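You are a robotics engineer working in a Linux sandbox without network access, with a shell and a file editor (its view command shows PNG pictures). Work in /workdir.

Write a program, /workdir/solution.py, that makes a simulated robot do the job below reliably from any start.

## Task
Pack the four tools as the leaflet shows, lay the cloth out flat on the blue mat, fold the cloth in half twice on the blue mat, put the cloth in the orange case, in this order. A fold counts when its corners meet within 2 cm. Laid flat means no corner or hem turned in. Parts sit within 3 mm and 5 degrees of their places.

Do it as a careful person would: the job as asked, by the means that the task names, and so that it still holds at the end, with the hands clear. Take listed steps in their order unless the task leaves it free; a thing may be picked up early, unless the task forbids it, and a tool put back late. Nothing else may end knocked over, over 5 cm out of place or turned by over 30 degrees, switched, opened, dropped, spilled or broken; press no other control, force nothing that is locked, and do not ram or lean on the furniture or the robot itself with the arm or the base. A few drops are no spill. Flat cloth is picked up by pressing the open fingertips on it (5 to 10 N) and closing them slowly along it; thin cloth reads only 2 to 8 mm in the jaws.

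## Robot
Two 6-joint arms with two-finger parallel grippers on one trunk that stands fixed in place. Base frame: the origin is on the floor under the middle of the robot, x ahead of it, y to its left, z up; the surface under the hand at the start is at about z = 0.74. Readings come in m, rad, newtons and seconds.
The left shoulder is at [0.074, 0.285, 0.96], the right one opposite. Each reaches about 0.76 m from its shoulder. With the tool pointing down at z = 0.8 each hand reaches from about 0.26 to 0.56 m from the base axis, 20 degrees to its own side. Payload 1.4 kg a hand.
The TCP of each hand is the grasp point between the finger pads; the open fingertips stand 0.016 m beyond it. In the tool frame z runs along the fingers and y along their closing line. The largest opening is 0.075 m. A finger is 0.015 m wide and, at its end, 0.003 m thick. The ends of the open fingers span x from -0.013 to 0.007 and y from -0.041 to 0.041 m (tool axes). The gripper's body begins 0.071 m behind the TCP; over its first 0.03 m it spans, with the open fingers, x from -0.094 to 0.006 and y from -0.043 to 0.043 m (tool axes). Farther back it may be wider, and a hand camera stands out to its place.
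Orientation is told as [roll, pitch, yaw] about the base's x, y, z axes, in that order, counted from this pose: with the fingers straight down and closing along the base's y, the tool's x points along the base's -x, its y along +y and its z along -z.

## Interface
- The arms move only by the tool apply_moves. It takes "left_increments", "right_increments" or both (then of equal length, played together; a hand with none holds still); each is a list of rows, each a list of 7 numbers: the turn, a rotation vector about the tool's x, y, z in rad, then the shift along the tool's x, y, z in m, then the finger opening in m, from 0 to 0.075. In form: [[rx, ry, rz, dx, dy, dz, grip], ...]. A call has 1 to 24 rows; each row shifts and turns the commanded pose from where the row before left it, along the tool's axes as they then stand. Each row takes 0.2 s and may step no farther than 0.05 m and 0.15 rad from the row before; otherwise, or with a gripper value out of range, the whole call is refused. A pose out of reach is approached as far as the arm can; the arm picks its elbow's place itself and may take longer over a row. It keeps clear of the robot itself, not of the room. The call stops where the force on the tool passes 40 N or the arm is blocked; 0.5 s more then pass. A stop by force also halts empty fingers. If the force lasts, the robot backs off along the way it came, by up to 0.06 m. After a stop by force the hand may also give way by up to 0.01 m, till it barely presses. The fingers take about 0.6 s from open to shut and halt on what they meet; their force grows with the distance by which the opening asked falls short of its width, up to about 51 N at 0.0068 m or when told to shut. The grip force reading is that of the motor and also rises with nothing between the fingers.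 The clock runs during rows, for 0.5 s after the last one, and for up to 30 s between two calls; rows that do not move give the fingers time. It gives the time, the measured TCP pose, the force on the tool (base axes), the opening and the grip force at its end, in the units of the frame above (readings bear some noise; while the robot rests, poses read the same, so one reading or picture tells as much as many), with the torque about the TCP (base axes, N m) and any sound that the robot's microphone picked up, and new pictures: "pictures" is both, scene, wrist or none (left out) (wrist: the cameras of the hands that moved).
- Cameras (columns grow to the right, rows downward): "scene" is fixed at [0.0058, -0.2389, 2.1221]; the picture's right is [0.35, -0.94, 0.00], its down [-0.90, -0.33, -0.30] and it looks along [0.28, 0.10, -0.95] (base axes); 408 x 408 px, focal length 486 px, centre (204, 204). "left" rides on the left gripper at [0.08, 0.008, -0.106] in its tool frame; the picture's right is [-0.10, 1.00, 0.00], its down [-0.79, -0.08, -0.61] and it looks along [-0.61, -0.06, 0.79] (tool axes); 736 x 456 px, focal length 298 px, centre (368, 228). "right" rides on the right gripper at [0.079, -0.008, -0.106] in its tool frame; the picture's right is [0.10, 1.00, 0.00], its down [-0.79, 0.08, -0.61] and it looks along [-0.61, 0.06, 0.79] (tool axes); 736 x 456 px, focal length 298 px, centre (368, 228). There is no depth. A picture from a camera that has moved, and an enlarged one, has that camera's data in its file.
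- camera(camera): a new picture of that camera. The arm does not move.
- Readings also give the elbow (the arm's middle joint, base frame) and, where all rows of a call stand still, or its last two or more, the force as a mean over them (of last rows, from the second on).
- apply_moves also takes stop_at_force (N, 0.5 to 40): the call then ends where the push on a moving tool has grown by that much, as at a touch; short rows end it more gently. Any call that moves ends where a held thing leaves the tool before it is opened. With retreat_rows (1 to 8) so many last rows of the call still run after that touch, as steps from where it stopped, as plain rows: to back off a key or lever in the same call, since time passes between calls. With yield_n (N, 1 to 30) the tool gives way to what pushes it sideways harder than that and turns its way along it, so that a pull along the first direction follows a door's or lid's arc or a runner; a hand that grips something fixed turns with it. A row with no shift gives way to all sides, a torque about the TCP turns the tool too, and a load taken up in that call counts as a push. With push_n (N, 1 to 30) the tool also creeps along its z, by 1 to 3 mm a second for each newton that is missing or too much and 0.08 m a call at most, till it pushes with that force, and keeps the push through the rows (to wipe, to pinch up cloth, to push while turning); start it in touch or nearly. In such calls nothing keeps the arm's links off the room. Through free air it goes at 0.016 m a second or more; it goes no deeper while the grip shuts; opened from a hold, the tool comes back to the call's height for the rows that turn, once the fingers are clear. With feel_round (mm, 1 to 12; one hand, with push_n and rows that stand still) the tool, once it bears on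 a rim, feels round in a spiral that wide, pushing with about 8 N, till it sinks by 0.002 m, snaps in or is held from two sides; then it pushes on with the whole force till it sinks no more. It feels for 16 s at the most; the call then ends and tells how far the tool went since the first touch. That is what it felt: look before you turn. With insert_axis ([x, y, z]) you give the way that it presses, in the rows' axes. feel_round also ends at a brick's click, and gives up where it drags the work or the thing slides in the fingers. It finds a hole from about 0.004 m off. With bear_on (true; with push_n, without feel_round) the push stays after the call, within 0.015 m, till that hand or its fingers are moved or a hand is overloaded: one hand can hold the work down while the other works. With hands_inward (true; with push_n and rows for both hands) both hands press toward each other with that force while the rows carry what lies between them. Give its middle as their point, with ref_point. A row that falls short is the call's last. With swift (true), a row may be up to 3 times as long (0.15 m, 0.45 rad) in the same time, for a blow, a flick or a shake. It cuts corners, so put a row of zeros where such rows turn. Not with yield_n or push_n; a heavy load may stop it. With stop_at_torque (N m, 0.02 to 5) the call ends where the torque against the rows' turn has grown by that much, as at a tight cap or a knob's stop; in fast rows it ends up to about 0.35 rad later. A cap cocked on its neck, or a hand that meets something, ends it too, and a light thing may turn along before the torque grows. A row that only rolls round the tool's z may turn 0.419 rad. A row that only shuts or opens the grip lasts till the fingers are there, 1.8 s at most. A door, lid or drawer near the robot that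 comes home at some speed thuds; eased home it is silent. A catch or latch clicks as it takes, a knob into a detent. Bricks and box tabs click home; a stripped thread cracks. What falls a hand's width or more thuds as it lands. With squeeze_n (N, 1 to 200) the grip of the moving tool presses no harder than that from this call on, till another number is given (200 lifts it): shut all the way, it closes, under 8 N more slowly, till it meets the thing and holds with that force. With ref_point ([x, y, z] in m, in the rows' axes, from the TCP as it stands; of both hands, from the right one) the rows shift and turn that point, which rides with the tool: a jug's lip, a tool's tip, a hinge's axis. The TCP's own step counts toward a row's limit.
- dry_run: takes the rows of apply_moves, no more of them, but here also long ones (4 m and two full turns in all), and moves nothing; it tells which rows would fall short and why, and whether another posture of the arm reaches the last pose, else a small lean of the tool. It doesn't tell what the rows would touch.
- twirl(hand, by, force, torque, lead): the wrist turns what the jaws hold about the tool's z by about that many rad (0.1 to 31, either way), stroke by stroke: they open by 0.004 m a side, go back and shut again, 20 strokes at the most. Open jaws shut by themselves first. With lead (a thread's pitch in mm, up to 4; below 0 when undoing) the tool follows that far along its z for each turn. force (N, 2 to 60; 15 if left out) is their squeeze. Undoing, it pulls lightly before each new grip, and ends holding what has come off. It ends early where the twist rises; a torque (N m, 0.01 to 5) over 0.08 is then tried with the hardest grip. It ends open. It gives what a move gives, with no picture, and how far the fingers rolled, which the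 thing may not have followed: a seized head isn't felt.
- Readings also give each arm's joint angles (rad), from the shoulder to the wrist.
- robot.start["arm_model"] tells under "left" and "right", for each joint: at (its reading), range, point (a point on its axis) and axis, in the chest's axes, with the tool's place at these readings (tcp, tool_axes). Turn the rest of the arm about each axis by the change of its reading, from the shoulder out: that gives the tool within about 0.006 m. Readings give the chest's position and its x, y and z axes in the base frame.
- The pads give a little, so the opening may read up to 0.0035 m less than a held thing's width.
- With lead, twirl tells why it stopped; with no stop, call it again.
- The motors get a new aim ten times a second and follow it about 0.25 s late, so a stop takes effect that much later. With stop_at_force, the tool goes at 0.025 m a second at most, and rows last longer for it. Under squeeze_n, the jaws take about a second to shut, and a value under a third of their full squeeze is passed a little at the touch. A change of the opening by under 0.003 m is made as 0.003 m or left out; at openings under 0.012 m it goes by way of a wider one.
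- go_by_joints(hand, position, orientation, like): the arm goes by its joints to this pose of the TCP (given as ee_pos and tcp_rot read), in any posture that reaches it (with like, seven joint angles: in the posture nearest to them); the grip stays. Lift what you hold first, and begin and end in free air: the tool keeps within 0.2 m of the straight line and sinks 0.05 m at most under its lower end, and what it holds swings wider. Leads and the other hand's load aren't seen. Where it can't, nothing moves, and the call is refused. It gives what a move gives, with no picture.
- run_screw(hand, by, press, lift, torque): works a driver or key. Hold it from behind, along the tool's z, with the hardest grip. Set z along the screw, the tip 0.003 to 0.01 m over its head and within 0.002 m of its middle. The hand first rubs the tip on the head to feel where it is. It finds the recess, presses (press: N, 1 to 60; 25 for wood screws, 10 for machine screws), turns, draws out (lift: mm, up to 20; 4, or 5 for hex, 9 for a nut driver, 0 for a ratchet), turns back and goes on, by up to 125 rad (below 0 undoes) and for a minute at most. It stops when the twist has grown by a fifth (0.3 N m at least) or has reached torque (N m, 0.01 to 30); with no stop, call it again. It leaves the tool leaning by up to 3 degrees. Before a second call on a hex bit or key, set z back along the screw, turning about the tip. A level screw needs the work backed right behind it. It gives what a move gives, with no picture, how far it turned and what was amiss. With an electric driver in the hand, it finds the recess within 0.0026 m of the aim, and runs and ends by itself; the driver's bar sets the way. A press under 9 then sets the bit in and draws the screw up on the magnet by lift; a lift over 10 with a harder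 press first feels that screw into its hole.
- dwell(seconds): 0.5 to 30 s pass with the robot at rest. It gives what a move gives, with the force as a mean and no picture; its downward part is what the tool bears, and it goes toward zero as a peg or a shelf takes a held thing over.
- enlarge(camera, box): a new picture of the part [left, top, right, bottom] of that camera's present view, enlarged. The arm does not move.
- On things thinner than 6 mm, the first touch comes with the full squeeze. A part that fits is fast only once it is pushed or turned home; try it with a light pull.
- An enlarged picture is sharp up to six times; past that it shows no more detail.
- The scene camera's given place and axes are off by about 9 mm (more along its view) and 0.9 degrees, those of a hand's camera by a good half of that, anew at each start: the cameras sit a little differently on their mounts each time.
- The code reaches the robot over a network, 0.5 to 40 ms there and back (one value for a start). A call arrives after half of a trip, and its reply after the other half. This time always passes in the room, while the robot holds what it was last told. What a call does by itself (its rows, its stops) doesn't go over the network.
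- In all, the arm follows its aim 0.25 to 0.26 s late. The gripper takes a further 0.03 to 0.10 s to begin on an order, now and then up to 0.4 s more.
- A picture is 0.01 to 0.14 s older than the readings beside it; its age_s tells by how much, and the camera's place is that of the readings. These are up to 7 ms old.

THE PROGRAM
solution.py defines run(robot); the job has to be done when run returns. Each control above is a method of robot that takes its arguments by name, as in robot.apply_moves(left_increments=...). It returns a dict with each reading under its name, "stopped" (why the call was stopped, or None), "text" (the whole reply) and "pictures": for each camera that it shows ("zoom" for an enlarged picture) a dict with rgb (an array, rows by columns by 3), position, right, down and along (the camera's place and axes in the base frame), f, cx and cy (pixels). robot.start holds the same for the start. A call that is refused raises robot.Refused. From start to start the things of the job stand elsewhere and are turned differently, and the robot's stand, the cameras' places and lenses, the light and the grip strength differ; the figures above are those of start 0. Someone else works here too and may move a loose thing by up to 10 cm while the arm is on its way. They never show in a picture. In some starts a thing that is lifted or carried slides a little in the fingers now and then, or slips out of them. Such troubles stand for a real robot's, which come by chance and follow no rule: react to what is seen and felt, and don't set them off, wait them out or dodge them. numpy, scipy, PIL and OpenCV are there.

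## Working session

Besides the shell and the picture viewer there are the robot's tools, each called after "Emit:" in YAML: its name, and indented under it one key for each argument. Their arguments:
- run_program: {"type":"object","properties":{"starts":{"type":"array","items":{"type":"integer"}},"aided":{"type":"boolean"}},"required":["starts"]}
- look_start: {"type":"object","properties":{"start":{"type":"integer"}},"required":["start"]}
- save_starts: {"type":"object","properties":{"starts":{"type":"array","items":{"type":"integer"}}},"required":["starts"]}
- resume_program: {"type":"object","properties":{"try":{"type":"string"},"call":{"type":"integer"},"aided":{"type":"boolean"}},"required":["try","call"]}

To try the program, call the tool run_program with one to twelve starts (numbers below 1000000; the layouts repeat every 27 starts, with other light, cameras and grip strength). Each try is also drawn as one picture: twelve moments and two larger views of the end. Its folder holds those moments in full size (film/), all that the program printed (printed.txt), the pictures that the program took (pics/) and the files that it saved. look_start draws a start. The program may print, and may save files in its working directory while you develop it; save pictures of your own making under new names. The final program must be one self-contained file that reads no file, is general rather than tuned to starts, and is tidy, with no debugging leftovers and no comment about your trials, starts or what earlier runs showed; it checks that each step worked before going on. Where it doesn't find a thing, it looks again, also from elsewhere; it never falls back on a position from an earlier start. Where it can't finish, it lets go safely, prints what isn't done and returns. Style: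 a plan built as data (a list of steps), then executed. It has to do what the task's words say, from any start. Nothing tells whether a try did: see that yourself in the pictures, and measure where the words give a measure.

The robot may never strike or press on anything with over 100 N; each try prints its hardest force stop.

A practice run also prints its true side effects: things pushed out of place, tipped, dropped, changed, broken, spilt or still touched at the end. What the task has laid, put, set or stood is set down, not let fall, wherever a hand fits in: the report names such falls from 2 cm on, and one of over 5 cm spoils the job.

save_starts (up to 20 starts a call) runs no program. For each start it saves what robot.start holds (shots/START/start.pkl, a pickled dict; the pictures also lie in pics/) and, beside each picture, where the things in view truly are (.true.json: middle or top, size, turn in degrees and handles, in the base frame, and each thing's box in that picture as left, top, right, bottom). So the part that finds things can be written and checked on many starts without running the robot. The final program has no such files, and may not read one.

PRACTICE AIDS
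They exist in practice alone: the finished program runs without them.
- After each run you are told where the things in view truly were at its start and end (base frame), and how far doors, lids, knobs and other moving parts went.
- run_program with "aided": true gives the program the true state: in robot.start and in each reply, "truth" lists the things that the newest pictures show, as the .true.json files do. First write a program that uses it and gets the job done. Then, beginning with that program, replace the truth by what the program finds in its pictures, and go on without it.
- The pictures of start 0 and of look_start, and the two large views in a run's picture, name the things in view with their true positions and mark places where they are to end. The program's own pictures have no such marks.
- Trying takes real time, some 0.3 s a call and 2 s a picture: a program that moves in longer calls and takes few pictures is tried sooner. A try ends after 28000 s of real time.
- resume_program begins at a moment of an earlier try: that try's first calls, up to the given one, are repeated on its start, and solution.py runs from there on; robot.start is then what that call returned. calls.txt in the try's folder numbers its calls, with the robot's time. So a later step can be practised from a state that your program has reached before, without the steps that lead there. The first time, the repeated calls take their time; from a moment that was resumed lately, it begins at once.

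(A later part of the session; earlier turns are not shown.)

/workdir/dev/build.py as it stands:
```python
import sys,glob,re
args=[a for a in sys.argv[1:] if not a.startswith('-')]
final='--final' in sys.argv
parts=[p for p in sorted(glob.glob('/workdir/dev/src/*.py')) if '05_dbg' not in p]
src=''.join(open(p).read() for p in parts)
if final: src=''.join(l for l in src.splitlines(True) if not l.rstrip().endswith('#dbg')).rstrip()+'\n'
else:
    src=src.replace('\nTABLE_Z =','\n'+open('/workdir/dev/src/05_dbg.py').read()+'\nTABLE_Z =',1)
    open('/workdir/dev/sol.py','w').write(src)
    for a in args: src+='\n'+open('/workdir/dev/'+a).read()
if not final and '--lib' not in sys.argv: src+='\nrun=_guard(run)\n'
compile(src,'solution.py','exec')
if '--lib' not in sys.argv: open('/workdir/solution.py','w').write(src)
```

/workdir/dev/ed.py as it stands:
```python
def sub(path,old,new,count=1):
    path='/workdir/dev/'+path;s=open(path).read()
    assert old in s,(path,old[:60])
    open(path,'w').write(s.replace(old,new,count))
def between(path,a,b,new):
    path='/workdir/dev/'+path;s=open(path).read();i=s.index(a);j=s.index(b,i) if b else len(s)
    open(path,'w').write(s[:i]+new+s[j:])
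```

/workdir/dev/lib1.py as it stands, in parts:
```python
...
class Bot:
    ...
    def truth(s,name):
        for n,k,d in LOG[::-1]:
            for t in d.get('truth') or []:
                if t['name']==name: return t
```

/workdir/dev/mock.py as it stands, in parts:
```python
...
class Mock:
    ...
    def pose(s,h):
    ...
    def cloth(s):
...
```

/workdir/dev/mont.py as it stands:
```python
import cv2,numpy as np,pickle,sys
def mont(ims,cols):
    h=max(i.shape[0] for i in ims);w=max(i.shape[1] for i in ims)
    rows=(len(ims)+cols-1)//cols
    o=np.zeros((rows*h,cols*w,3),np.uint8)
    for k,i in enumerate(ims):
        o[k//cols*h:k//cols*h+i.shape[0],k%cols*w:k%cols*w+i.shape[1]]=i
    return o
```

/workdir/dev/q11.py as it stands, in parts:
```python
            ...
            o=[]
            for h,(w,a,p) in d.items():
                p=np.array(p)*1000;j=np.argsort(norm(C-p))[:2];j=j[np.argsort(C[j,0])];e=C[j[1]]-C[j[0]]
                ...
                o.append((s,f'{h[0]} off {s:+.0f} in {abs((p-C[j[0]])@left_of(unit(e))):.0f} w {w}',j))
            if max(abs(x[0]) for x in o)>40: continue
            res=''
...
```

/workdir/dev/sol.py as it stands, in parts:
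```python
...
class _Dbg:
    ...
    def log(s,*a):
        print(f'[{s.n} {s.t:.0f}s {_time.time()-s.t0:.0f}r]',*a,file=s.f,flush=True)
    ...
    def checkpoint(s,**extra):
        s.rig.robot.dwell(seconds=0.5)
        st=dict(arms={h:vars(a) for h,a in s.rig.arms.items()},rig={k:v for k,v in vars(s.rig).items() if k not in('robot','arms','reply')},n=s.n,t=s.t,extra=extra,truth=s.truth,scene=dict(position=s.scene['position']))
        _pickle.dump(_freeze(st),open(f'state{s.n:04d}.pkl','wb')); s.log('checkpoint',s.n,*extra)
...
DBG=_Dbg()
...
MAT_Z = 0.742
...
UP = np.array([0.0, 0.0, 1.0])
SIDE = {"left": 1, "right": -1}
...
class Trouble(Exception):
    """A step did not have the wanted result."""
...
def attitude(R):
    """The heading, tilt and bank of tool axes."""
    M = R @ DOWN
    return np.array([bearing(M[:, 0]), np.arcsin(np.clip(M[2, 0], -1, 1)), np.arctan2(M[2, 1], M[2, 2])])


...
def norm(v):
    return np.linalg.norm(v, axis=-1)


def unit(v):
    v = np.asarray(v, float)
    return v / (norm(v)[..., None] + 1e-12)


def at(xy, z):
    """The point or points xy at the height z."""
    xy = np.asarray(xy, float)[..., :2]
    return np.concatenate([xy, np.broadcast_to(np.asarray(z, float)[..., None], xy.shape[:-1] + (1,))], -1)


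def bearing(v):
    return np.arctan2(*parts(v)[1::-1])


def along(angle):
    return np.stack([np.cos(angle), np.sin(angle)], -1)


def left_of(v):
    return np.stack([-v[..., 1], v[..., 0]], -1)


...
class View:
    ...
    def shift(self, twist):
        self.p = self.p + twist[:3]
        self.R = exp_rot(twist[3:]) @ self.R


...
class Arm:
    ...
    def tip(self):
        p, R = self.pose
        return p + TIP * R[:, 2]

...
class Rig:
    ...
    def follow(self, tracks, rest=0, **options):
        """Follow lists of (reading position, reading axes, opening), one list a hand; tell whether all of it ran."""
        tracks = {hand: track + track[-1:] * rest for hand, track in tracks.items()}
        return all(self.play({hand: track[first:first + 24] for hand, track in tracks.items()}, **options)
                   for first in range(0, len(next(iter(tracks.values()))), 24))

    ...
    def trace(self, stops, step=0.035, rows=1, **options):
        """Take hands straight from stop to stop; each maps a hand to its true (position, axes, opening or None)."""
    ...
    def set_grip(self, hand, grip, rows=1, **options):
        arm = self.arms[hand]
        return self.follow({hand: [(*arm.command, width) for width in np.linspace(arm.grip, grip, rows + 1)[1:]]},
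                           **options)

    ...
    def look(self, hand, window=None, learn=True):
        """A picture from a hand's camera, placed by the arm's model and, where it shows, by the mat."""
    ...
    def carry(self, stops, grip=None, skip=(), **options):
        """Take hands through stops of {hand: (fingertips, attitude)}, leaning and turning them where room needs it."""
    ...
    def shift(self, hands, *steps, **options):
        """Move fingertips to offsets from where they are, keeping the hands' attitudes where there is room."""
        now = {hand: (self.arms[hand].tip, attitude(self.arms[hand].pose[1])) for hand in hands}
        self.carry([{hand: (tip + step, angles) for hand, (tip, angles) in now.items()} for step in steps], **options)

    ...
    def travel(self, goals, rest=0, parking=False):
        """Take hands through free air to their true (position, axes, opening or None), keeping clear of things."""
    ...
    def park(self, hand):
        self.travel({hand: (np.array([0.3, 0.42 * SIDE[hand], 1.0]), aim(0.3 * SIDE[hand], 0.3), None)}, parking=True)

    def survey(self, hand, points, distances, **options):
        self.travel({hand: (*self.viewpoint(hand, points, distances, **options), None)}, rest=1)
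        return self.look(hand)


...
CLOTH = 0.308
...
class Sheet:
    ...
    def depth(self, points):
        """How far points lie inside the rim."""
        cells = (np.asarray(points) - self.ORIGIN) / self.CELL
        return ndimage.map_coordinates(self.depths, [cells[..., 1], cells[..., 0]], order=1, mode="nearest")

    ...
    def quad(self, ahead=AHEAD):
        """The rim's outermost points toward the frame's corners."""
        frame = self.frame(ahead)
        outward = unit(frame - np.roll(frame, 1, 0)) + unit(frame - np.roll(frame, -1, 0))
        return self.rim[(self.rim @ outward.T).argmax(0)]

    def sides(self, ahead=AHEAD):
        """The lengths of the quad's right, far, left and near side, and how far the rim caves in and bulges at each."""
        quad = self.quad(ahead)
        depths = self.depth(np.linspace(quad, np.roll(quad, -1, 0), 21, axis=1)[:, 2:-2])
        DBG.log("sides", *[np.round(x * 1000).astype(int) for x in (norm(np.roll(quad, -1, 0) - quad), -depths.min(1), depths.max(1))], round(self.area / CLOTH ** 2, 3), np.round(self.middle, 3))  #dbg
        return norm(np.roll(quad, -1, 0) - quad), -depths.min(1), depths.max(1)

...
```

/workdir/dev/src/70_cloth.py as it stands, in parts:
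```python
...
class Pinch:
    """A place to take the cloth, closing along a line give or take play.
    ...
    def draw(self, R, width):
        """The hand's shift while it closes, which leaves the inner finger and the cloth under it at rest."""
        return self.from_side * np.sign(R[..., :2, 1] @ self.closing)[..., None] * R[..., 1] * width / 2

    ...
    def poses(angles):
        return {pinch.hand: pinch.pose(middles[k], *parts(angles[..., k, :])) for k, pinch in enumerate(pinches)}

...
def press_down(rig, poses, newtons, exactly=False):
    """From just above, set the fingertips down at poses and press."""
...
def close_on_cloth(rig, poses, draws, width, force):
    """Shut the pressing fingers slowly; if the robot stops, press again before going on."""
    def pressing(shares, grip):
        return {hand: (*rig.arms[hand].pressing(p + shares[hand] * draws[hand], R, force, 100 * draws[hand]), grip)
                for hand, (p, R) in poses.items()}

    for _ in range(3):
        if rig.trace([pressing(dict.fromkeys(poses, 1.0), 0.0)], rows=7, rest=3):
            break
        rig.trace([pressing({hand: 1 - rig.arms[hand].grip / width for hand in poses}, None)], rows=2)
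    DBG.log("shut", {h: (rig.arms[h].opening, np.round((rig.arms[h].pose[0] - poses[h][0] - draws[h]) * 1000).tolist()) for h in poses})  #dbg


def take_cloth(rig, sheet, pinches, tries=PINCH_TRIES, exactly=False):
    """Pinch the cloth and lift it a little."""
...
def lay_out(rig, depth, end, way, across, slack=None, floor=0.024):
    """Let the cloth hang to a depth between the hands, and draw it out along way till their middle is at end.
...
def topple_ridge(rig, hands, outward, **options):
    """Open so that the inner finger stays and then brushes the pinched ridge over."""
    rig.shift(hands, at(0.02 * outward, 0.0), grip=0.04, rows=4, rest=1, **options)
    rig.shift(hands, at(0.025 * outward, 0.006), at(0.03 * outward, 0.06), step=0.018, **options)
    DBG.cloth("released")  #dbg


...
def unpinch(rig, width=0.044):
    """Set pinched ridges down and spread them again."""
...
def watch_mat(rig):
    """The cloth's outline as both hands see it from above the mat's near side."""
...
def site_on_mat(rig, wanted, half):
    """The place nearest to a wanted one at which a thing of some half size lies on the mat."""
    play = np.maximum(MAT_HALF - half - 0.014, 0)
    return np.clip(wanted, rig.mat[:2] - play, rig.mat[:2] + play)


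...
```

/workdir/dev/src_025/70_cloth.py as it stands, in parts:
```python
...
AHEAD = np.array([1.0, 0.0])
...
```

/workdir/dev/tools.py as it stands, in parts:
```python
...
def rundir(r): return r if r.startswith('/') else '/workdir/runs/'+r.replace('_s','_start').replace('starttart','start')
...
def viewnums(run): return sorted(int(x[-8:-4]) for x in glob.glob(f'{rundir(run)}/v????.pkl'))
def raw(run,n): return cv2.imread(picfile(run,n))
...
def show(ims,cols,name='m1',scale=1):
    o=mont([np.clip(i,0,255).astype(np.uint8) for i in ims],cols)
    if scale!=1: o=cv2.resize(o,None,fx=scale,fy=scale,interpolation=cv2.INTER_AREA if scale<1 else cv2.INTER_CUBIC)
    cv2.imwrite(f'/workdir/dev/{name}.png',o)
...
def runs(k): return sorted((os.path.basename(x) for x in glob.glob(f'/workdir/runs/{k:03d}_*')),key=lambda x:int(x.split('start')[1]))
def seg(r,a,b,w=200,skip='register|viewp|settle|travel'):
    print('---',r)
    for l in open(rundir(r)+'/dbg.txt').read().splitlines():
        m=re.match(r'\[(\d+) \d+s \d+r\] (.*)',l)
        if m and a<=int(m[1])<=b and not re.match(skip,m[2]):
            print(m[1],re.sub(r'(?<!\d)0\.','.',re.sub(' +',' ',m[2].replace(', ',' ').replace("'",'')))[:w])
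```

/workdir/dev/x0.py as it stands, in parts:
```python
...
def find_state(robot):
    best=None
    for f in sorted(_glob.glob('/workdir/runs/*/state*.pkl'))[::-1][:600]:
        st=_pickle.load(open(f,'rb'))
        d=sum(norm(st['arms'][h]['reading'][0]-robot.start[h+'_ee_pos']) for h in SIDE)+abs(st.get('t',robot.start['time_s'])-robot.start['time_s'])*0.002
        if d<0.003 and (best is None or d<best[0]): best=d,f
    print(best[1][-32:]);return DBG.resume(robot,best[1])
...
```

```bash
cd /workdir/dev && sed -i 's/for h,(w,a,p) in d.items():/for h,x in d.items():\n                w,p=x[0],x[-1]\n                if not isinstance(p,list) or len(p)!=2: continue/; s/if max(abs(x\[0\]) for x in o)>40/if not o or max(abs(x[0]) for x in o)>40/' q11.py && python q11.py; for r in 016 017 018 019 020; do echo $r; grep -h "cloth \|PINCH\|pinch" ../runs/${r}_*/dbg.txt | cut -c1-175 | tail -n 12| head -7; done
```

```text
021_start18 [202 l off -0 in 13 w 0.002 r off +5 in 10 w 0.0017 [3 5] [4 5]
024_start21 [165 l off +6 in 6 w 0.0019 r off +2 in 18 w 0.0019 [29 23] [31 34]
025_start0 [146 l off +8 in 13 w 0.0015 r off +7 in 15 w 0.0001 [-5 -1] [-23 -28]
025_start25 [169 l off +4 in 12 w 0.0019 r off +6 in 14 w 0.0061 [13  0] [28  3]
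026_start0 [185 l off -6 in 21 w 0.0 r off -3 in 14 w 0.0 
026_start0 [199 l off -8 in 21 w 0.0017 r off -2 in 15 w 0.0 
026_start0 [231 l off -6 in 20 w 0.0065 r off +4 in 14 w 0.0018 
026_start1 [155 l off -8 in 21 w 0.0008 r off -6 in 19 w 0.0 
026_start1 [172 l off -8 in 22 w 0.007 r off -5 in 20 w 0.0021 
026_start5 [163 l off -7 in 21 w 0.0 r off -6 in 18 w 0.0 
026_start11 [122 l off -4 in 20 w 0.0015 r off -7 in 19 w 0.0 
026_start12 [139 l off -5 in 20 w 0.0017 r off -3 in 19 w 0.0 
026_start12 [228 l off -8 in 18 w 0.0019 r off -5 in 21 w 0.0017 [  3 -47] [  9 -25]
026_start25 [138 l off -8 in 23 w 0.0 r off -5 in 15 w 0.0 
026_start25 [166 l off -7 in 21 w 0.0 r off -8 in 17 w 0.0 
026_start25 [194 l off -6 in 21 w 0.0 r off -7 in 16 w 0.0 
026_start25 [233 l off -8 in 21 w 0.0 r off -6 in 16 w 0.0015 
016
[167 244s 374r]  cloth [[0.378, 0.23, 0.749], [0.507, 0.234, 0.743], [0.561, -0.072, 0.746], [0.4, -0.062, 0.744]] 0.63 0.77 [0.293 0.129 0.311 0.161]
[173 251s 403r] pinch l 0.03 8 2 {} tilt 0 [-0.6  0.7  1.4] [ 0.2 -0.2 -0.1] 8.2 stops 1 -> 1.3 OPEN 0.0016
[173 251s 403r] pinch r 0.03 8 2 {} tilt 0 [-0.2 -1.4  0.7] [-0.1 -0.2  0.1] 8.8 stops 1 -> 0.4 OPEN 0.0
[177 255s 415r]  cloth [[0.379, 0.228, 0.75], [0.507, 0.234, 0.743], [0.561, -0.072, 0.746], [0.402, -0.054, 0.744]] 0.6 0.77 [0.283 0.128 0.311 0.16 ]
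[181 265s 452r] pinch l 0.03 8 6 {} tilt 0 [-0.4 -1.7  1.4] [-0.1 -0.5  0.2] 7.8 stops 0 -> 1.6 OPEN 0.0062
[181 265s 452r] pinch r 0.03 8 6 {} tilt 0 [-3.7  0.9 -0.3] [-0.7 -0.5  0. ] 7.6 stops 0 -> -0.8 OPEN 0.0
[185 269s 466r]  cloth [[0.379, 0.227, 0.751], [0.507, 0.234, 0.743], [0.561, -0.072, 0.746], [0.402, -0.054, 0.744]] 0.6 0.77 [0.282 0.128 0.311 0.16 ]
017
[225 341s 571r] cloth laid [[301, 198, 744], [485, 202, 743], [487, -95, 743], [301, -92, 743]] 0.66 0.774
[227 344s 580r] cloth released [[283, 188, 742], [485, 202, 743], [487, -95, 743], [289, -86, 743]] 0.76 0.76
[237 358s 606r] PINCH 0 {'right': (0.0019, True, 92, 0, [0.48, -0.087]), 'left': (0.0016, True, -88, 0, [0.472, 0.196])}
[240 362s 619r] cloth hung [[244, 206, 834], [257, 186, 1041], [249, -105, 1039], [248, -89, 827]] 0.11 1.082
[241 366s 630r] cloth laid [[384, 206, 743], [537, 188, 743], [538, -106, 743], [346, -79, 743]] 0.68 0.771
[243 370s 639r] cloth released [[384, 206, 743], [538, 184, 747], [538, -106, 744], [346, -79, 743]] 0.71 0.765
[255 388s 675r] PINCH 0 {'left': (0.0016, True, -93, 0, [0.39, 0.196]), 'right': (0.0019, True, 87, 0, [0.372, -0.08])}
018
[113 156s 157r] PINCH 0 {'left': (0.0019, True, -1, 0, [0.382, 0.168]), 'right': (0.0019, True, -1, 0, [0.378, -0.079])}
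[116 160s 176r] cloth hung [[607, 157, 1066], [593, 171, 861], [611, -107, 849], [602, -68, 1065]] 0.12 1.113
[117 165s 189r] cloth laid [[275, 172, 743], [480, 172, 743], [488, -101, 745], [271, -75, 746]] 0.63 0.782
[124 170s 212r] cloth released [[278, 205, 743], [480, 172, 743], [488, -101, 745], [271, -96, 743]] 0.67 0.782
[134 182s 252r] PINCH 0 {'left': (0.0019, False, -91, 0, [0.394, 0.177]), 'right': (0.0008, False, 89, 0, [0.381, -0.073])}
[137 185s 270r] cloth hung [[320, 180, 743], [312, 176, 825], [310, -91, 815], [290, -117, 758]] 0.13 0.93
[140 189s 290r] cloth laid [[318, 178, 743], [428, 177, 758], [442, -87, 743], [320, -106, 743]] 0.49 0.777
019
[92 130s 71r] PINCH 1 {'left': (0.0019, True, -83, 0, [0.523, 0.204])}
[94 135s 89r] cloth hung [[239, 221, 803], [262, 179, 1038], [237, -99, 1054], [248, -82, 788]] 0.14 1.069
[95 139s 102r] cloth laid [[265, 218, 743], [544, 183, 743], [530, -98, 776], [264, -95, 749]] 0.9 0.787
[98 141s 113r] cloth pressed [[265, 219, 743], [546, 186, 749], [516, -105, 750], [263, -95, 749]] 0.86 0.76
[104 145s 128r] cloth released [[265, 219, 743], [570, 192, 743], [552, -93, 746], [263, -95, 749]] 0.91 0.76
[114 158s 158r] PINCH 0 {'left': (0.0019, True, -90, 0, [0.297, 0.201]), 'right': (0.0019, True, 90, 0, [0.296, -0.079])}
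[117 163s 176r] cloth hung [[629, 204, 1034], [645, 189, 793], [637, -108, 792], [631, -104, 1032]] 0.1 1.066
020
```

```bash
cd /workdir/dev && python - <<'EOF'
from ed import *
sub('src/70_cloth.py','''        if rig.trace([pressing(dict.fromkeys(poses, 1.0), 0.0)], rows=7, rest=3):
''','''        if rig.trace([pressing(dict.fromkeys(poses, 1.0), 0.0)], rows=1 + int(max(rig.arms[hand].grip for hand in poses) / 0.0065), rest=2):
''')
open('e17.py','w').write('''def sides_now(rig):
    C=np.array(DBG.truth['cloth']['own_corners'])[:,:2];o=np.argsort(C[:,1]);r={}
    for h,j in(('right',o[:2]),('left',o[2:])): r[h]=C[j[np.argsort(C[j,0])]]
    return r
def trial(rig,off,w,F,rows,inset=0.018,pic=True):
    S=sides_now(rig);poses={}
    for h,(a,b) in S.items():
        e=unit(b-a);m=(a+b)/2+off*e-SIDE[h]*left_of(e)*inset
        hd=bearing(-SIDE[h]*left_of(e));t=0.0
        poses[h]=Pinch(h,m,e).pose(m,hd,t)
    rig.travel({h:(p+0.03*UP,R,w) for h,(p,R) in poses.items()})
    press_down(rig,poses,F,True)
    t0={h:(rig.arms[h].tip[:2]-S[h].mean(0))@unit(S[h][1]-S[h][0]) for h in SIDE};stops=[]
    for k in range(3):
        n=max(1,int(np.ceil(rows*rig.arms['left'].grip/w)))
        if rig.follow({h:[(*rig.arms[h].command,g) for g in np.linspace(rig.arms[h].grip,0,n+1)[1:]] for h in SIDE},rest=1): break
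        stops.append([round(rig.arms[h].opening*1000) for h in SIDE])
        rig.trace([{h:(*rig.arms[h].pressing(p,R,F),None) for h,(p,R) in poses.items()}],rows=1)
    w1={h:rig.arms[h].opening for h in SIDE}
    rig.shift(SIDE,0.02*UP,step=0.02,rest=1)
    T=sides_now(rig);out=[]
    for h in SIDE:
        t=rig.arms[h].tip[:2];e=unit(S[h][1]-S[h][0]);dn,df=(t-T[h][0])@e,(T[h][1]-t)@e
        out.append(f'{h[0]} len {norm(S[h][1]-S[h][0])*1000:.0f} at {t0[h]*1000:+.0f} w {w1[h]*1000:.1f}>{rig.arms[h].opening*1000:.1f} crest {(dn-df)*500:+.0f} took {(norm(S[h][1]-S[h][0])-dn-df)*1000:.0f}')
    print(f'off {off*1000:+.0f} w{w*1000:.0f} F{F} r{rows} stops {stops}',' | '.join(out));DBG.log('TRIAL',off,w,out)
    if pic: rig.look('left',window=(218,80,518,266))
    unpinch(rig,w+0.006)
def run(robot):
    rig,ex=find_state(robot)
    if rig.mat[1]>0.08:
        for off,w in((0,.06),(.062,.06),(-.056,.06),(.028,.06),(-.022,.06),(.085,.06),(-.04,.06),(0.007,.06)): trial(rig,off,w,8.5,8)
    else:
        for off,w,rows in((0,.04,7),(.062,.04,7),(-.05,.04,7),(.03,.04,1),(-.022,.04,1),(.085,.072,1),(-.04,.072,1),(0.007,.072,1)): trial(rig,off,w,8.5,rows)
''')
EOF
python build.py x0.py e17.py && timeout 300 python mock.py 026_start11:110 2>&1 | tail -4
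```

```text
off +85 w60 F8.5 r8 stops [] l len 293 at +81 w 2.0>2.0 crest +80 took 0 | r len 311 at +81 w 2.0>2.0 crest +81 took 0
off -40 w60 F8.5 r8 stops [] l len 293 at -43 w 2.0>2.0 crest -43 took 0 | r len 311 at -42 w 2.0>2.0 crest -42 took 0
off +7 w60 F8.5 r8 stops [] l len 293 at +3 w 2.0>2.0 crest +3 took 0 | r len 311 at +4 w 2.0>2.0 crest +4 took 0
026_start11:110 sim 295 cpu 9
```

Emit:
resume_program:
  try: "026_start11"
  call: 110
  aided: true

```text
start 11: the program ran to its end; ended at 384 s after 106 calls; force stops 0; side effects: screen cloth is still touched; picture: runs/027_start11/film.png
truly, at the start (base frame, m): screen spray middle [0.571, -0.297, 0.793], turned -78.0 degrees; module puller middle [0.688, -0.241, 0.772], turned -71.0 degrees; dusting brush middle [0.489, -0.422, 0.785], turned 62.0 degrees; pocket torch middle [0.608, -0.353, 0.782], turned -149.0 degrees; cloth middle [0.45, 0.437, 0.76], its own corners [[0.341, 0.499, 0.745], [0.382, 0.421, 0.741], [0.483, 0.364, 0.741], [0.459, 0.512, 0.741]], 25% lying open; blue mat top [0.41, 0.11, 0.742], turned -90.0 degrees; orange case top [0.338, -0.225, 0.744], turned -90.0 degrees; service case middle [0.375, -0.225, 0.758], turned -90.0 degrees; brush holder middle [0.57, -0.195, 0.749], turned -90.0 degrees
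truly, at the end (base frame, m): screen spray middle [0.571, -0.297, 0.793], turned -78.0 degrees; module puller middle [0.688, -0.241, 0.772], turned -71.0 degrees; dusting brush middle [0.489, -0.422, 0.785], turned 62.0 degrees; pocket torch middle [0.608, -0.353, 0.782], turned -149.0 degrees; cloth middle [0.349, 0.072, 0.749], its own corners [[0.441, 0.211, 0.743], [0.288, 0.208, 0.753], [0.268, -0.081, 0.746], [0.42, -0.071, 0.743]], 51% lying open; blue mat top [0.41, 0.11, 0.742], turned -90.0 degrees; orange case top [0.338, -0.225, 0.744], turned -90.0 degrees; service case middle [0.375, -0.225, 0.758], turned -90.0 degrees; brush holder middle [0.57, -0.195, 0.749], turned -90.0 degrees; case leaflet middle [0.729, 0.025, 0.873], turned -90.0 degrees
r/runs/026_start11/state0110.pkl
off +0 w60 F8.5 r8 stops [] l len 293 at -4 w 1.7>1.7 crest -2 took 34 | r len 311 at -2 w 1.9>1.9 crest -2 took 38
off +62 w60 F8.5 r8 stops [[38, 38], [22, 22]] l len 259 at +60 w 7.6>7.1 crest +74 took 28 | r len 272 at +60 w 8.8>2.1 crest +80 took 39
off -56 w60 F8.5 r8 stops [[45, 46], [31, 31], [7, 11]] l len 242 at -59 w 7.3>7.3 crest -64 took 18 | r len 249 at -56 w 7.1>6.7 crest -69 took 21
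off +28 w60 F8.5 r8 stops [[46, 45]] l len 224 at +26 w 2.1>2.1 crest +41 took 26 | r len 228 at +27 w 2.1>2.1 crest +46 took 39
off -22 w60 F8.5 r8 stops [[46, 45]] l len 206 at -25 w 6.9>2.5 crest -41 took 20 | r len 197 at -24 w 1.9>1.9 crest -25 took -1
off +85 w60 F8.5 r8 stops [[23, 23]] l len 193 at +82 w 2.1>1.9 crest +83 took 28 | r len 199 at +84 w 1.9>1.9 crest +84 took 29
off -40 w60 F8.5 r8 stops [] l len 175 at -44 w 2.5>2.5 crest -54 took 22 | r len 152 at -41 w 2.3>2.3 crest -52 took 21
off +7 w60 F8.5 r8 stops [[45, 46], [20, 23], [16, 13]] l len 171 at +5 w 13.0>16.2 crest +15 took 18 | r len 149 at +6 w 15.1>15.8 crest +2 took -2
```

Emit:
resume_program:
  try: "026_start25"
  call: 125
  aided: true

```text
start 25: the program ran to its end; ended at 385 s after 92 calls; force stops 0; side effects: none; picture: runs/028_start25/film.png
truly, at the start (base frame, m): screen spray middle [0.729, -0.4, 0.793], turned 149.0 degrees; module puller middle [0.536, -0.54, 0.772], turned 120.0 degrees; dusting brush middle [0.585, -0.384, 0.785], turned -17.0 degrees; pocket torch middle [0.596, -0.29, 0.782], turned 98.0 degrees; cloth middle [0.357, 0.32, 0.757], its own corners [[0.227, 0.315, 0.745], [0.3, 0.292, 0.74], [0.446, 0.263, 0.743], [0.423, 0.455, 0.741]], 33% lying open; blue mat top [0.36, -0.04, 0.742], turned -90.0 degrees; orange case top [0.288, -0.375, 0.744], turned -90.0 degrees; service case middle [0.325, -0.375, 0.758], turned -90.0 degrees; brush holder middle [0.52, -0.345, 0.749], turned -90.0 degrees; case leaflet middle [0.689, -0.037, 0.873], turned -91.0 degrees
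truly, at the end (base frame, m): screen spray middle [0.729, -0.4, 0.793], turned 149.0 degrees; module puller middle [0.536, -0.54, 0.772], turned 120.0 degrees; dusting brush middle [0.585, -0.384, 0.785], turned -17.0 degrees; pocket torch middle [0.596, -0.29, 0.782], turned 98.0 degrees; cloth middle [0.366, -0.025, 0.748], its own corners [[0.287, 0.142, 0.743], [0.279, -0.158, 0.753], [0.44, -0.194, 0.743], [0.491, 0.112, 0.745]], 60% lying open; blue mat top [0.36, -0.04, 0.742], turned -90.0 degrees; orange case top [0.288, -0.375, 0.744], turned -90.0 degrees; service case middle [0.325, -0.375, 0.758], turned -90.0 degrees; brush holder middle [0.52, -0.345, 0.749], turned -90.0 degrees; case leaflet middle [0.689, -0.037, 0.873], turned -91.0 degrees; scrap tray middle [0.38, 0.545, 0.755], turned -90.0 degrees
r/runs/026_start25/state0125.pkl
off +0 w40 F8.5 r7 stops [[24, 23], [14, 13]] l len 308 at -1 w 0.0>0.0 crest -6 took 3 | r len 299 at -2 w 5.3>1.7 crest +1 took 34
off +62 w40 F8.5 r7 stops [] l len 306 at +59 w 1.9>1.9 crest +66 took 27 | r len 262 at +60 w 2.3>2.3 crest +68 took 14
off -50 w40 F8.5 r7 stops [[29, 29], [18, 19]] l len 281 at -51 w 0.0>0.0 crest -53 took 2 | r len 250 at -51 w 6.3>1.7 crest -53 took 4
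off +30 w40 F8.5 r1 stops [] l len 279 at +28 w 0.0>0.0 crest +36 took 8 | r len 253 at +28 w 1.9>0.0 crest +29 took 0
off -22 w40 F8.5 r1 stops [] l len 270 at -24 w 1.9>1.9 crest -34 took 21 | r len 253 at -24 w 2.1>2.1 crest -35 took 24
off +85 w72 F8.5 r1 stops [] l len 258 at +83 w 2.1>2.1 crest +104 took 38 | r len 231 at +81 w 3.4>2.7 crest +92 took 48
off -40 w72 F8.5 r1 stops [] l len 236 at -42 w 2.9>2.9 crest -58 took 37 | r len 212 at -42 w 6.3>2.1 crest -54 took 22
off +7 w72 F8.5 r1 stops [] l len 214 at +5 w 2.1>2.1 crest +11 took 10 | r len 196 at +4 w 6.1>2.3 crest +25 took 41
```

```bash
cd /workdir/runs; ls -d 02[78]*; for r in 027_* 028_*; do stat -c '%y %n' $r/dbg.txt; head -1 $r/dbg.txt; tail -1 $r/dbg.txt | cut -c1-40; done
```

```text
027_start11
028_start25
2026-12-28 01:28:22.149528318 +0000 027_start11/dbg.txt
[110 0s 664r] travel ['right', 'left'] 0.61 0.002 0.011
[215 384s 1280r] TRIAL 0.007 0.06 ['l le
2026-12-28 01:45:26.011488291 +0000 028_start25/dbg.txt
[125 0s 567r] travel ['right', 'left'] 0.0 0.002 0.011
[213 375s 954r] TRIAL 0.007 0.072 ['l le
```

```bash
cd /workdir/dev && python - <<'EOF'
from ed import *
C='src/70_cloth.py'
between(C,'    for _ in range(3):\n        if rig.trace([pressing(','    DBG.log("shut"','''    for _ in range(3):
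        rows = 1 + int(max(rig.arms[hand].grip for hand in poses) / 0.0065) * any(draw.any() for draw in draws.values())
        if rig.trace([pressing(dict.fromkeys(poses, 1.0), 0.0)], rows=rows, rest=2):
            break
        rig.trace([pressing({hand: 1 - rig.arms[hand].grip / width for hand in poses}, None)], rows=2)
''')
open('src/75_fold.py','w').write('''# ------------------------------------------------ folding and stowing the cloth

WIDE_PINCH = ((0.066, 8.5),)
DIAGONAL = CLOTH / np.sqrt(2)


def check_fold(sheet, breadth):
    """Make sure that the outline is half a cloth long, and of the given breadth."""
    lengths, dents, _ = sheet.sides()
    errors = lengths - [CLOTH / 2, breadth, CLOTH / 2, breadth]
    if errors.min() < -0.03 or errors.max() > 0.025 or dents.max() > 0.02:
        raise Trouble("the fold is not neat")
    return sheet


def fold_once(rig, sheet):
    """Lift the cloth by its middle line and lay it down doubled, with the crease at the far side."""
    near_right, far_right, far_left, near_left = sheet.quad()
    middles = {"right": (near_right + far_right) / 2, "left": (near_left + far_left) / 2}
    across = unit(middles["left"] - middles["right"])
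    take_cloth(rig, sheet, [Pinch(hand, middles[hand] - 0.014 * SIDE[hand] * across, left_of(across), -2 * SIDE[hand] * across,
                                  play=0.1, leeway=0.0) for hand in SIDE], WIDE_PINCH, exactly=True)
    DBG.cloth("pinched"); rig.look("left", learn=False); rig.look("right", learn=False)  #dbg
    site = site_on_mat(rig, [0.38, 0.0], np.array([CLOTH / 4, CLOTH / 2]))
    lay_out(rig, CLOTH / 2 - 0.015, site + (CLOTH / 4 - 0.015) * AHEAD, AHEAD, left_of(AHEAD), slack=-0.004, floor=0.008)
    topple_ridge(rig, SIDE, AHEAD)
    return watch_mat(rig)


def hang_by_corner(rig):
    """Raise the closed corner, tilting the hand so that the cloth hangs from it like a shut book."""
    arm = rig.arms["right"]
    tip, heading = arm.tip, attitude(arm.pose[1])[0]
    rig.carry([{"right": (at(tip[:2] - back * along(heading), MAT_Z + z), (heading, tilt, 0))} for back, z, tilt in (
        (0.005, 0.06, 0.15), (0.03, 0.13, 0.45), (0.06, 0.19, 0.7), (0.07, DIAGONAL + 0.04, 0.8))], step=0.025, rest=1)


def lay_by_corner(rig, middle, side, floor):
    """Lay the hanging cloth around middle: its free corners first, its closed one at the far left (1) or right (-1)."""
    way, length = along(side * np.pi / 4), DIAGONAL - 0.018
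    free_corner = middle - way * DIAGONAL / 2

    def stop(share, z, upright):
        return {"right": (at(free_corner + share * length * way, floor + z), (-side * upright * np.pi / 4, 0.8 * upright, 0))}

    rig.carry([stop(0.05, DIAGONAL + 0.04, 1.0)], step=0.025, rest=2)
    DBG.cloth("hung"); rig.look("right", learn=False); rig.survey("left", [rig.arms["right"].tip, rig.arms["right"].tip - length * UP], (0.25, 0.35), upright=-0.5); rig.park("left")  #dbg
    rig.carry([stop(*values) for values in ((0.08, length, 1.0), (0.38, 0.145, 0.85), (0.7, 0.08, 0.55), (0.93, 0.035, 0.2),
                                            (1.02, 0.012, 0.0))], step=0.018)
    DBG.cloth("laid"); rig.look("right", learn=False)  #dbg
    topple_ridge(rig, ["right"], side * left_of(AHEAD))


def fold_again(rig, sheet):
    """Lift the doubled cloth by the middle of its crease, which shuts it like a book, and lay it on its side."""
    rig.park("left")
    right, left = sheet.quad()[1:3]
    inward = left_of(unit(left - right))
    crease = (left + right) / 2
    crease = crease - sheet.depth([crease])[0] * inward
    take_cloth(rig, sheet, [Pinch("right", crease + 0.016 * inward, left_of(inward), -2 * inward, play=0.1, leeway=0.0)],
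               WIDE_PINCH, exactly=True)
    DBG.cloth("pinched"); rig.look("right", learn=False)  #dbg
    hang_by_corner(rig)
    lay_by_corner(rig, site_on_mat(rig, [0.38, -0.02], CLOTH / 4 + 0.03), -1, MAT_Z)
    return watch_mat(rig)


''')
open('e18.py','w').write('''def run(robot):
    rig,ex=find_state(robot)
    sheet=watch_mat(rig)
    sheet=fold_once(rig,sheet);DBG.cloth('once');sheet.sides();DBG.checkpoint()
    sheet=fold_again(rig,sheet);DBG.cloth('twice');sheet.sides();DBG.checkpoint()
''')
EOF
python build.py x0.py e18.py && timeout 300 python mock.py 026_start11:110 2>&1 | tail -4; grep -v "register\|settle\|travel\|viewp" /tmp/mock/dbg.txt | cut -c1-150 | tail -22
```

```text
r/runs/026_start11/state0110.pkl
026_start11:110 sim 266 cpu 5
[113 212s 1r] plan [[270.0, 0.0], [90.0, 0.0]] 0.0 0.0
[118 217s 1r] pressed {'left': [-3.0, 2.0, 0.0], 'right': [-3.0, -2.0, 0.0]}
[119 218s 1r] shut {'left': (0.002, [-3.0, 2.0, 0.0]), 'right': (0.002, [-3.0, -2.0, 0.0])}
[120 219s 1r] PINCH 0.066 {'left': (0.002, [-90.0, 0.0], [0.386, 0.212]), 'right': (0.002, [90.0, 0.0], [0.385, -0.063])}
[120 219s 1r] cloth pinched [[532, 225, 743], [239, 229, 751], [229, -78, 751], [540, -74, 743]] 0.97 0.758
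[123 222s 2r] cloth hung [[532, 225, 743], [239, 229, 751], [229, -78, 751], [540, -74, 743]] 0.97 0.758
[124 225s 2r] cloth laid [[532, 225, 743], [239, 229, 751], [229, -78, 751], [540, -74, 743]] 0.97 0.758
[126 229s 3r] cloth released [[319, -81, 744], [473, -81, 744], [473, 227, 744], [319, 227, 744]] 0.97 0.758
[129 232s 3r] cloth once [[319, -81, 744], [473, -81, 744], [473, 227, 744], [319, 227, 744]] 0.97 0.758
[129 232s 3r] sides [152 304 151 305] [-2 -1 -1 -2] [3 4 3 3] 0.503 [0.396 0.073]
[130 232s 3r] checkpoint 130
[131 234s 3r] plan [[-0.0, 15.0]] 0.0 0.07
[135 239s 3r] pressed {'right': [-5.0, -5.0, -1.0]}
[136 240s 3r] shut {'right': (0.002, [-5.0, -5.0, -1.0])}
[137 242s 4r] PINCH 0.066 {'right': (0.002, [-0.0, 15.0], [0.454, 0.073])}
[137 242s 4r] cloth pinched [[319, -81, 744], [473, -81, 744], [473, 227, 744], [319, 227, 744]] 0.97 0.758
[140 246s 4r] cloth hung [[319, -81, 744], [473, -81, 744], [473, 227, 744], [319, 227, 744]] 0.97 0.758
[145 259s 4r] cloth laid [[319, -81, 744], [473, -81, 744], [473, 227, 744], [319, 227, 744]] 0.97 0.758
[148 262s 4r] cloth released [[263, -300, 744], [413, -300, 744], [413, -150, 744], [263, -150, 744]] 0.97 0.758
[153 266s 5r] cloth twice [[263, -300, 744], [413, -300, 744], [413, -150, 744], [263, -150, 744]] 0.97 0.758
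[153 266s 5r] sides [145 148 145 147] [-2 -2 -1 -3] [3 4 3 3] 0.238 [ 0.338 -0.224]
[154 266s 5r] checkpoint 154
```

Emit:
resume_program:
  try: "026_start11"
  call: 110
  aided: true

```text
start 11: the program ran to its end; ended at 281 s after 45 calls; force stops 0; side effects: none; picture: runs/029_start11/film.png
truly, at the start (base frame, m): screen spray middle [0.571, -0.297, 0.793], turned -78.0 degrees; module puller middle [0.688, -0.241, 0.772], turned -71.0 degrees; dusting brush middle [0.489, -0.422, 0.785], turned 62.0 degrees; pocket torch middle [0.608, -0.353, 0.782], turned -149.0 degrees; cloth middle [0.45, 0.437, 0.76], its own corners [[0.341, 0.499, 0.745], [0.382, 0.421, 0.741], [0.483, 0.364, 0.741], [0.459, 0.512, 0.741]], 25% lying open; blue mat top [0.41, 0.11, 0.742], turned -90.0 degrees; orange case top [0.338, -0.225, 0.744], turned -90.0 degrees; service case middle [0.375, -0.225, 0.758], turned -90.0 degrees; brush holder middle [0.57, -0.195, 0.749], turned -90.0 degrees
truly, at the end (base frame, m): screen spray middle [0.571, -0.297, 0.793], turned -78.0 degrees; module puller middle [0.688, -0.241, 0.772], turned -71.0 degrees; dusting brush middle [0.489, -0.422, 0.785], turned 62.0 degrees; pocket torch middle [0.608, -0.353, 0.782], turned -149.0 degrees; cloth middle [0.399, 0.022, 0.755], its own corners [[0.371, 0.126, 0.745], [0.314, 0.05, 0.767], [0.339, 0.048, 0.743], [0.386, 0.084, 0.742]], 22% lying open; blue mat top [0.41, 0.11, 0.742], turned -90.0 degrees; orange case top [0.338, -0.225, 0.744], turned -90.0 degrees; service case middle [0.375, -0.225, 0.758], turned -90.0 degrees; brush holder middle [0.57, -0.195, 0.749], turned -90.0 degrees
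r/runs/026_start11/state0110.pkl
```

```bash
cd /workdir/dev; python - <<'EOF'
from tools import *
r=runs(29)[0];seg(r,0,999);print(viewnums(r));print(open(rundir(r)+'/dbg.txt').readline())
ns=viewnums(r)
show([raw(r,n) for n in ns[4:]][:12],3,scale=0.8)
EOF
```

```text
--- 029_start11
113 plan [[269.0 .0] [89.0 .0]] .0 -.0
120 pressed {left: [-3.0 .0 .0] right: [-2.0 1.0 .0]}
121 shut {left: (.0021 [-5.0 1.0 .0]) right: (.0021 [-1.0 .0 .0])}
122 PINCH .066 {left: (.0021 [-91.0 .0] [.388 .212]) right: (.0021 [89.0 .0] [.384 -.061])}
122 cloth pinched [[511 233 743] [254 226 751] [246 -82 749] [520 -77 743]] .88 .781
125 cloth hung [[246 222 793] [236 223 795] [249 -83 784] [260 -80 784]] .1 .94
126 cloth laid [[309 232 749] [306 223 755] [299 -81 751] [299 -78 743]] .48 .769
128 cloth released [[309 232 750] [306 223 755] [299 -81 751] [299 -78 743]] .49 .757
131 cloth once [[309 232 750] [306 223 755] [299 -81 751] [299 -78 743]] .49 .757
131 sides [155 310 158 301] [ 0 7 -4 -6] [ 3 2 12 9] .529 [.376 .076]
132 checkpoint 132
133 plan [[-.0 10.0]] .0 .03
138 pressed {right: [-3.0 -1.0 -.0]}
139 shut {right: (.0021 [-3.0 -1.0 .0])}
140 PINCH .066 {right: (.0019 [-.0 10.0] [.433 .076])}
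140 cloth pinched [[323 227 753] [323 197 754] [321 -67 752] [317 -73 743]] .42 .79
143 cloth hung [[346 120 806] [252 110 841] [319 54 818] [354 88 810]] .13 1.018
148 cloth laid [[372 123 745] [313 42 780] [340 48 743] [386 84 742]] .2 .791
151 cloth released [[371 126 745] [314 50 767] [339 48 743] [386 84 742]] .22 .787
154 cloth twice [[371 126 745] [314 50 767] [339 48 743] [386 84 742]] .22 .787
154 sides [109 210 13 198] [14 -5 -2 -9] [11 32 5 31] .213 [.403 .02 ]
155 checkpoint 155
[112, 113, 115, 116, 123, 124, 130, 131, 135, 141, 144, 146, 149, 153, 154]
[110 0s 1r] travel ['left', 'right'] 0.0 0.024 0.045
```

View /workdir/dev/m1.png

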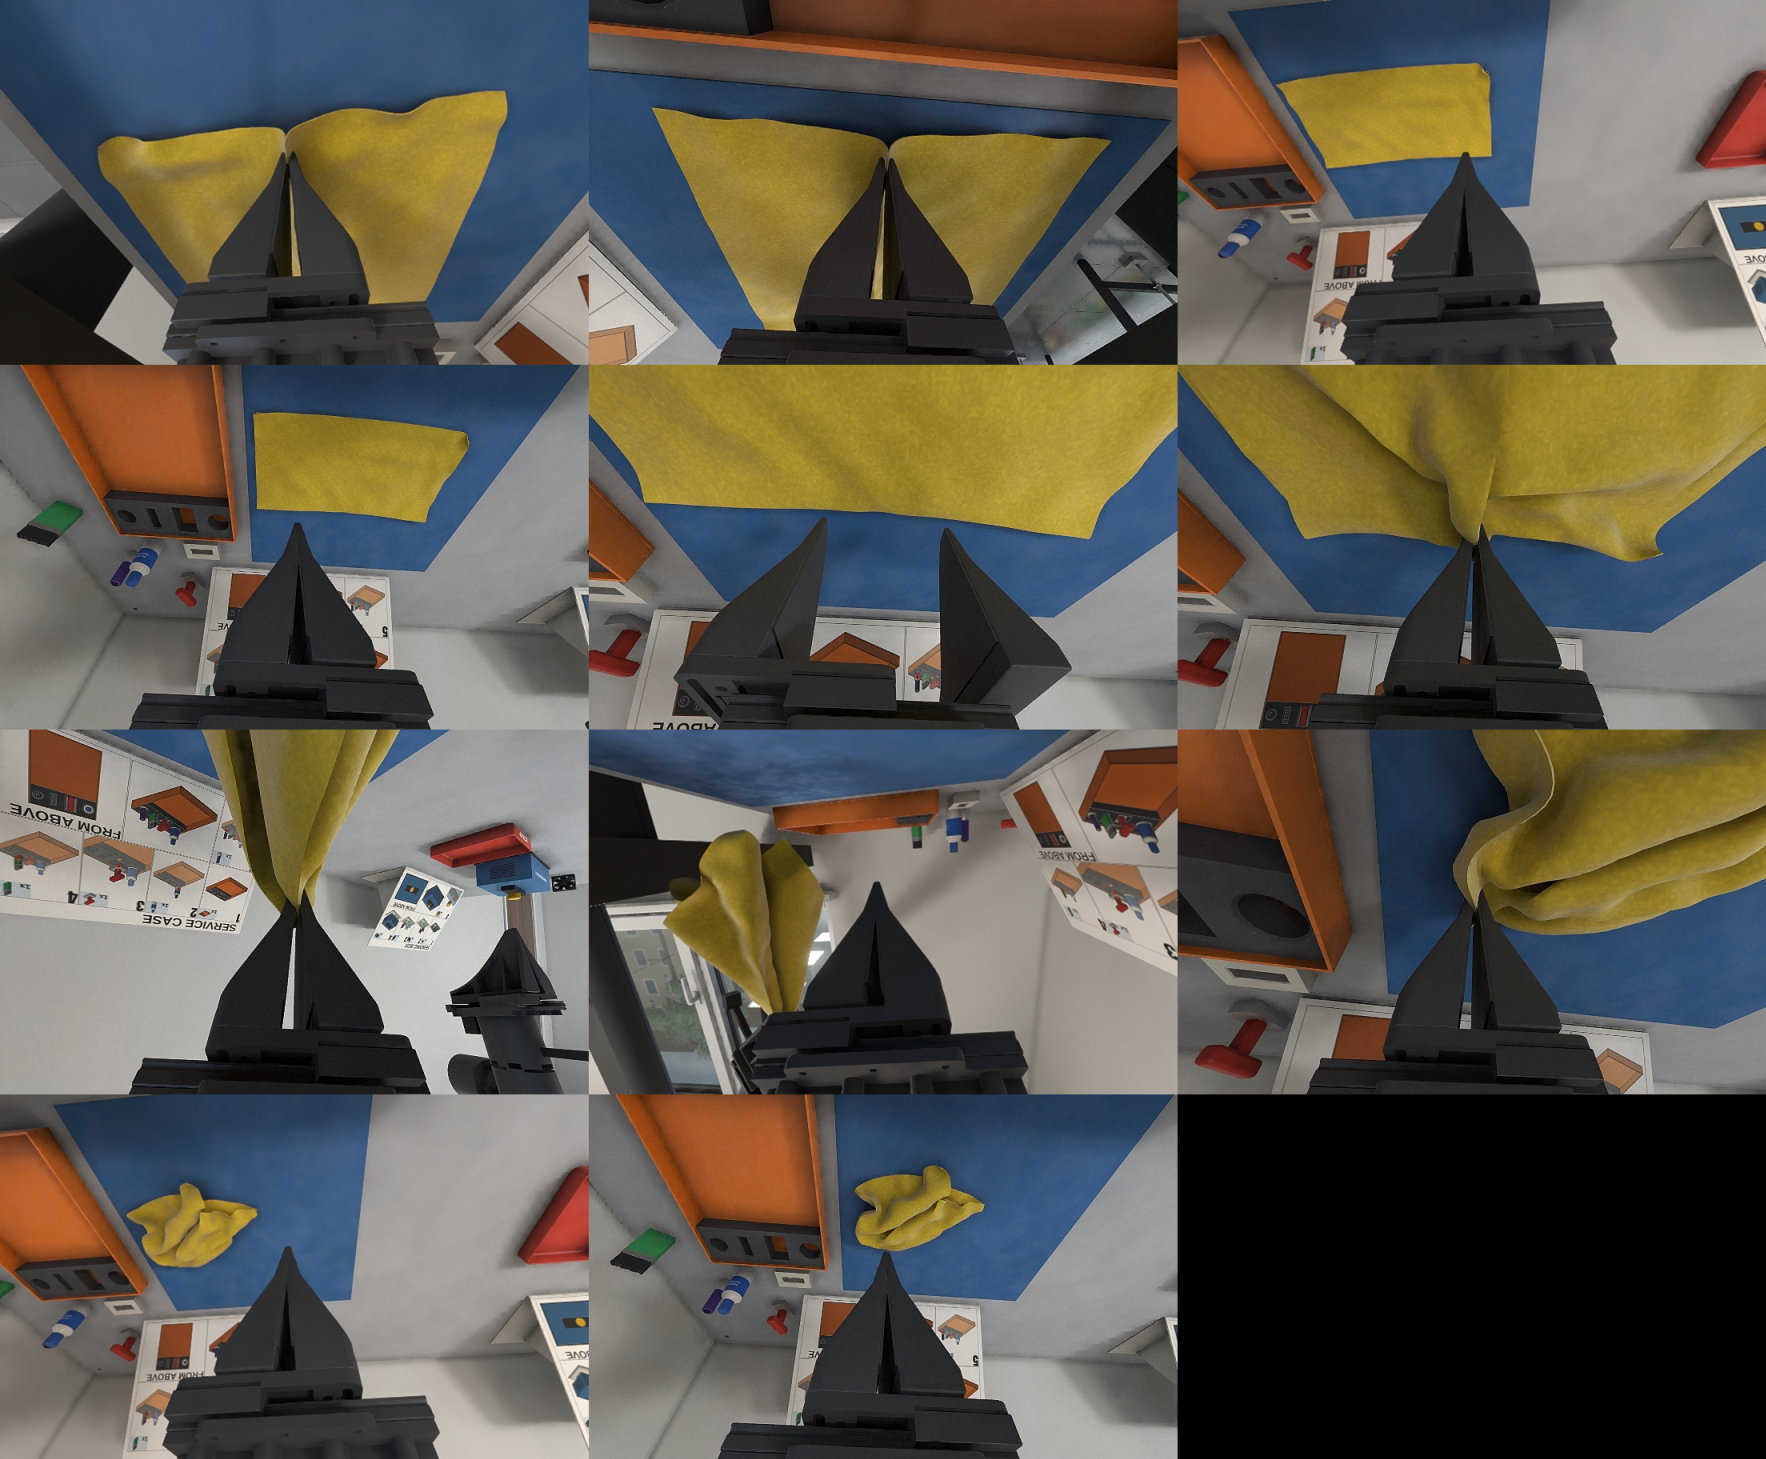

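```bash
cd /workdir/dev && cat > e19.py <<'EOF'
def one(rig,h,m,hd,w,F,tilt=0.0,rows=1,lift=0.04,tag=''):
    poses={h:Pinch(h,m,AHEAD).pose(np.array(m),hd,tilt)};p,R=poses[h];a=rig.arms[h]
    rig.travel({h:(p+0.03*UP,R,w)})
    press_down(rig,poses,F,True);f=a.force.round(1);t=a.tip
    rig.look(h,learn=False)
    ok=rig.follow({h:[(*a.command,g) for g in np.linspace(w,0,rows+1)[1:]]},rest=2);w1=a.opening
    rig.shift([h],lift*UP,step=0.02,rest=1);rig.look(h,learn=False)
    print(tag,h,'F',F,f,'tip',(t*1000).round(),ok,w1,a.opening,(np.array(DBG.truth['cloth']['own_corners'])*1000).round().astype(int).tolist())
def down(rig,h):
    rig.shift([h],(MAT_Z+0.006-rig.arms[h].tip[2])*UP,step=0.02);rig.set_grip(h,0.04,rest=1);rig.shift([h],0.06*UP)
def run(robot):
    rig,ex=find_state(robot)
    rig.park('left')
    one(rig,'right',[0.312,-0.025],0,0.066,20);down(rig,'right');rig.park('right')
    one(rig,'left',[0.316,0.18],0,0.066,28);down(rig,'left')
EOF
python build.py x0.py e19.py && timeout 300 python mock.py 029_start11:132 2>&1 | tail -4
```

```text
r/runs/029_start11/state0132.pkl
 right F 20 [0. 0. 0.] tip [301. -40. 743.] True 0.002 0.002 [[309, 232, 750], [306, 223, 755], [299, -81, 751], [299, -78, 743]]
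 left F 28 [0. 0. 0.] tip [301. 191. 743.] True 0.002 0.002 [[309, 232, 750], [306, 223, 755], [299, -81, 751], [299, -78, 743]]
029_start11:132 sim 267 cpu 1
```

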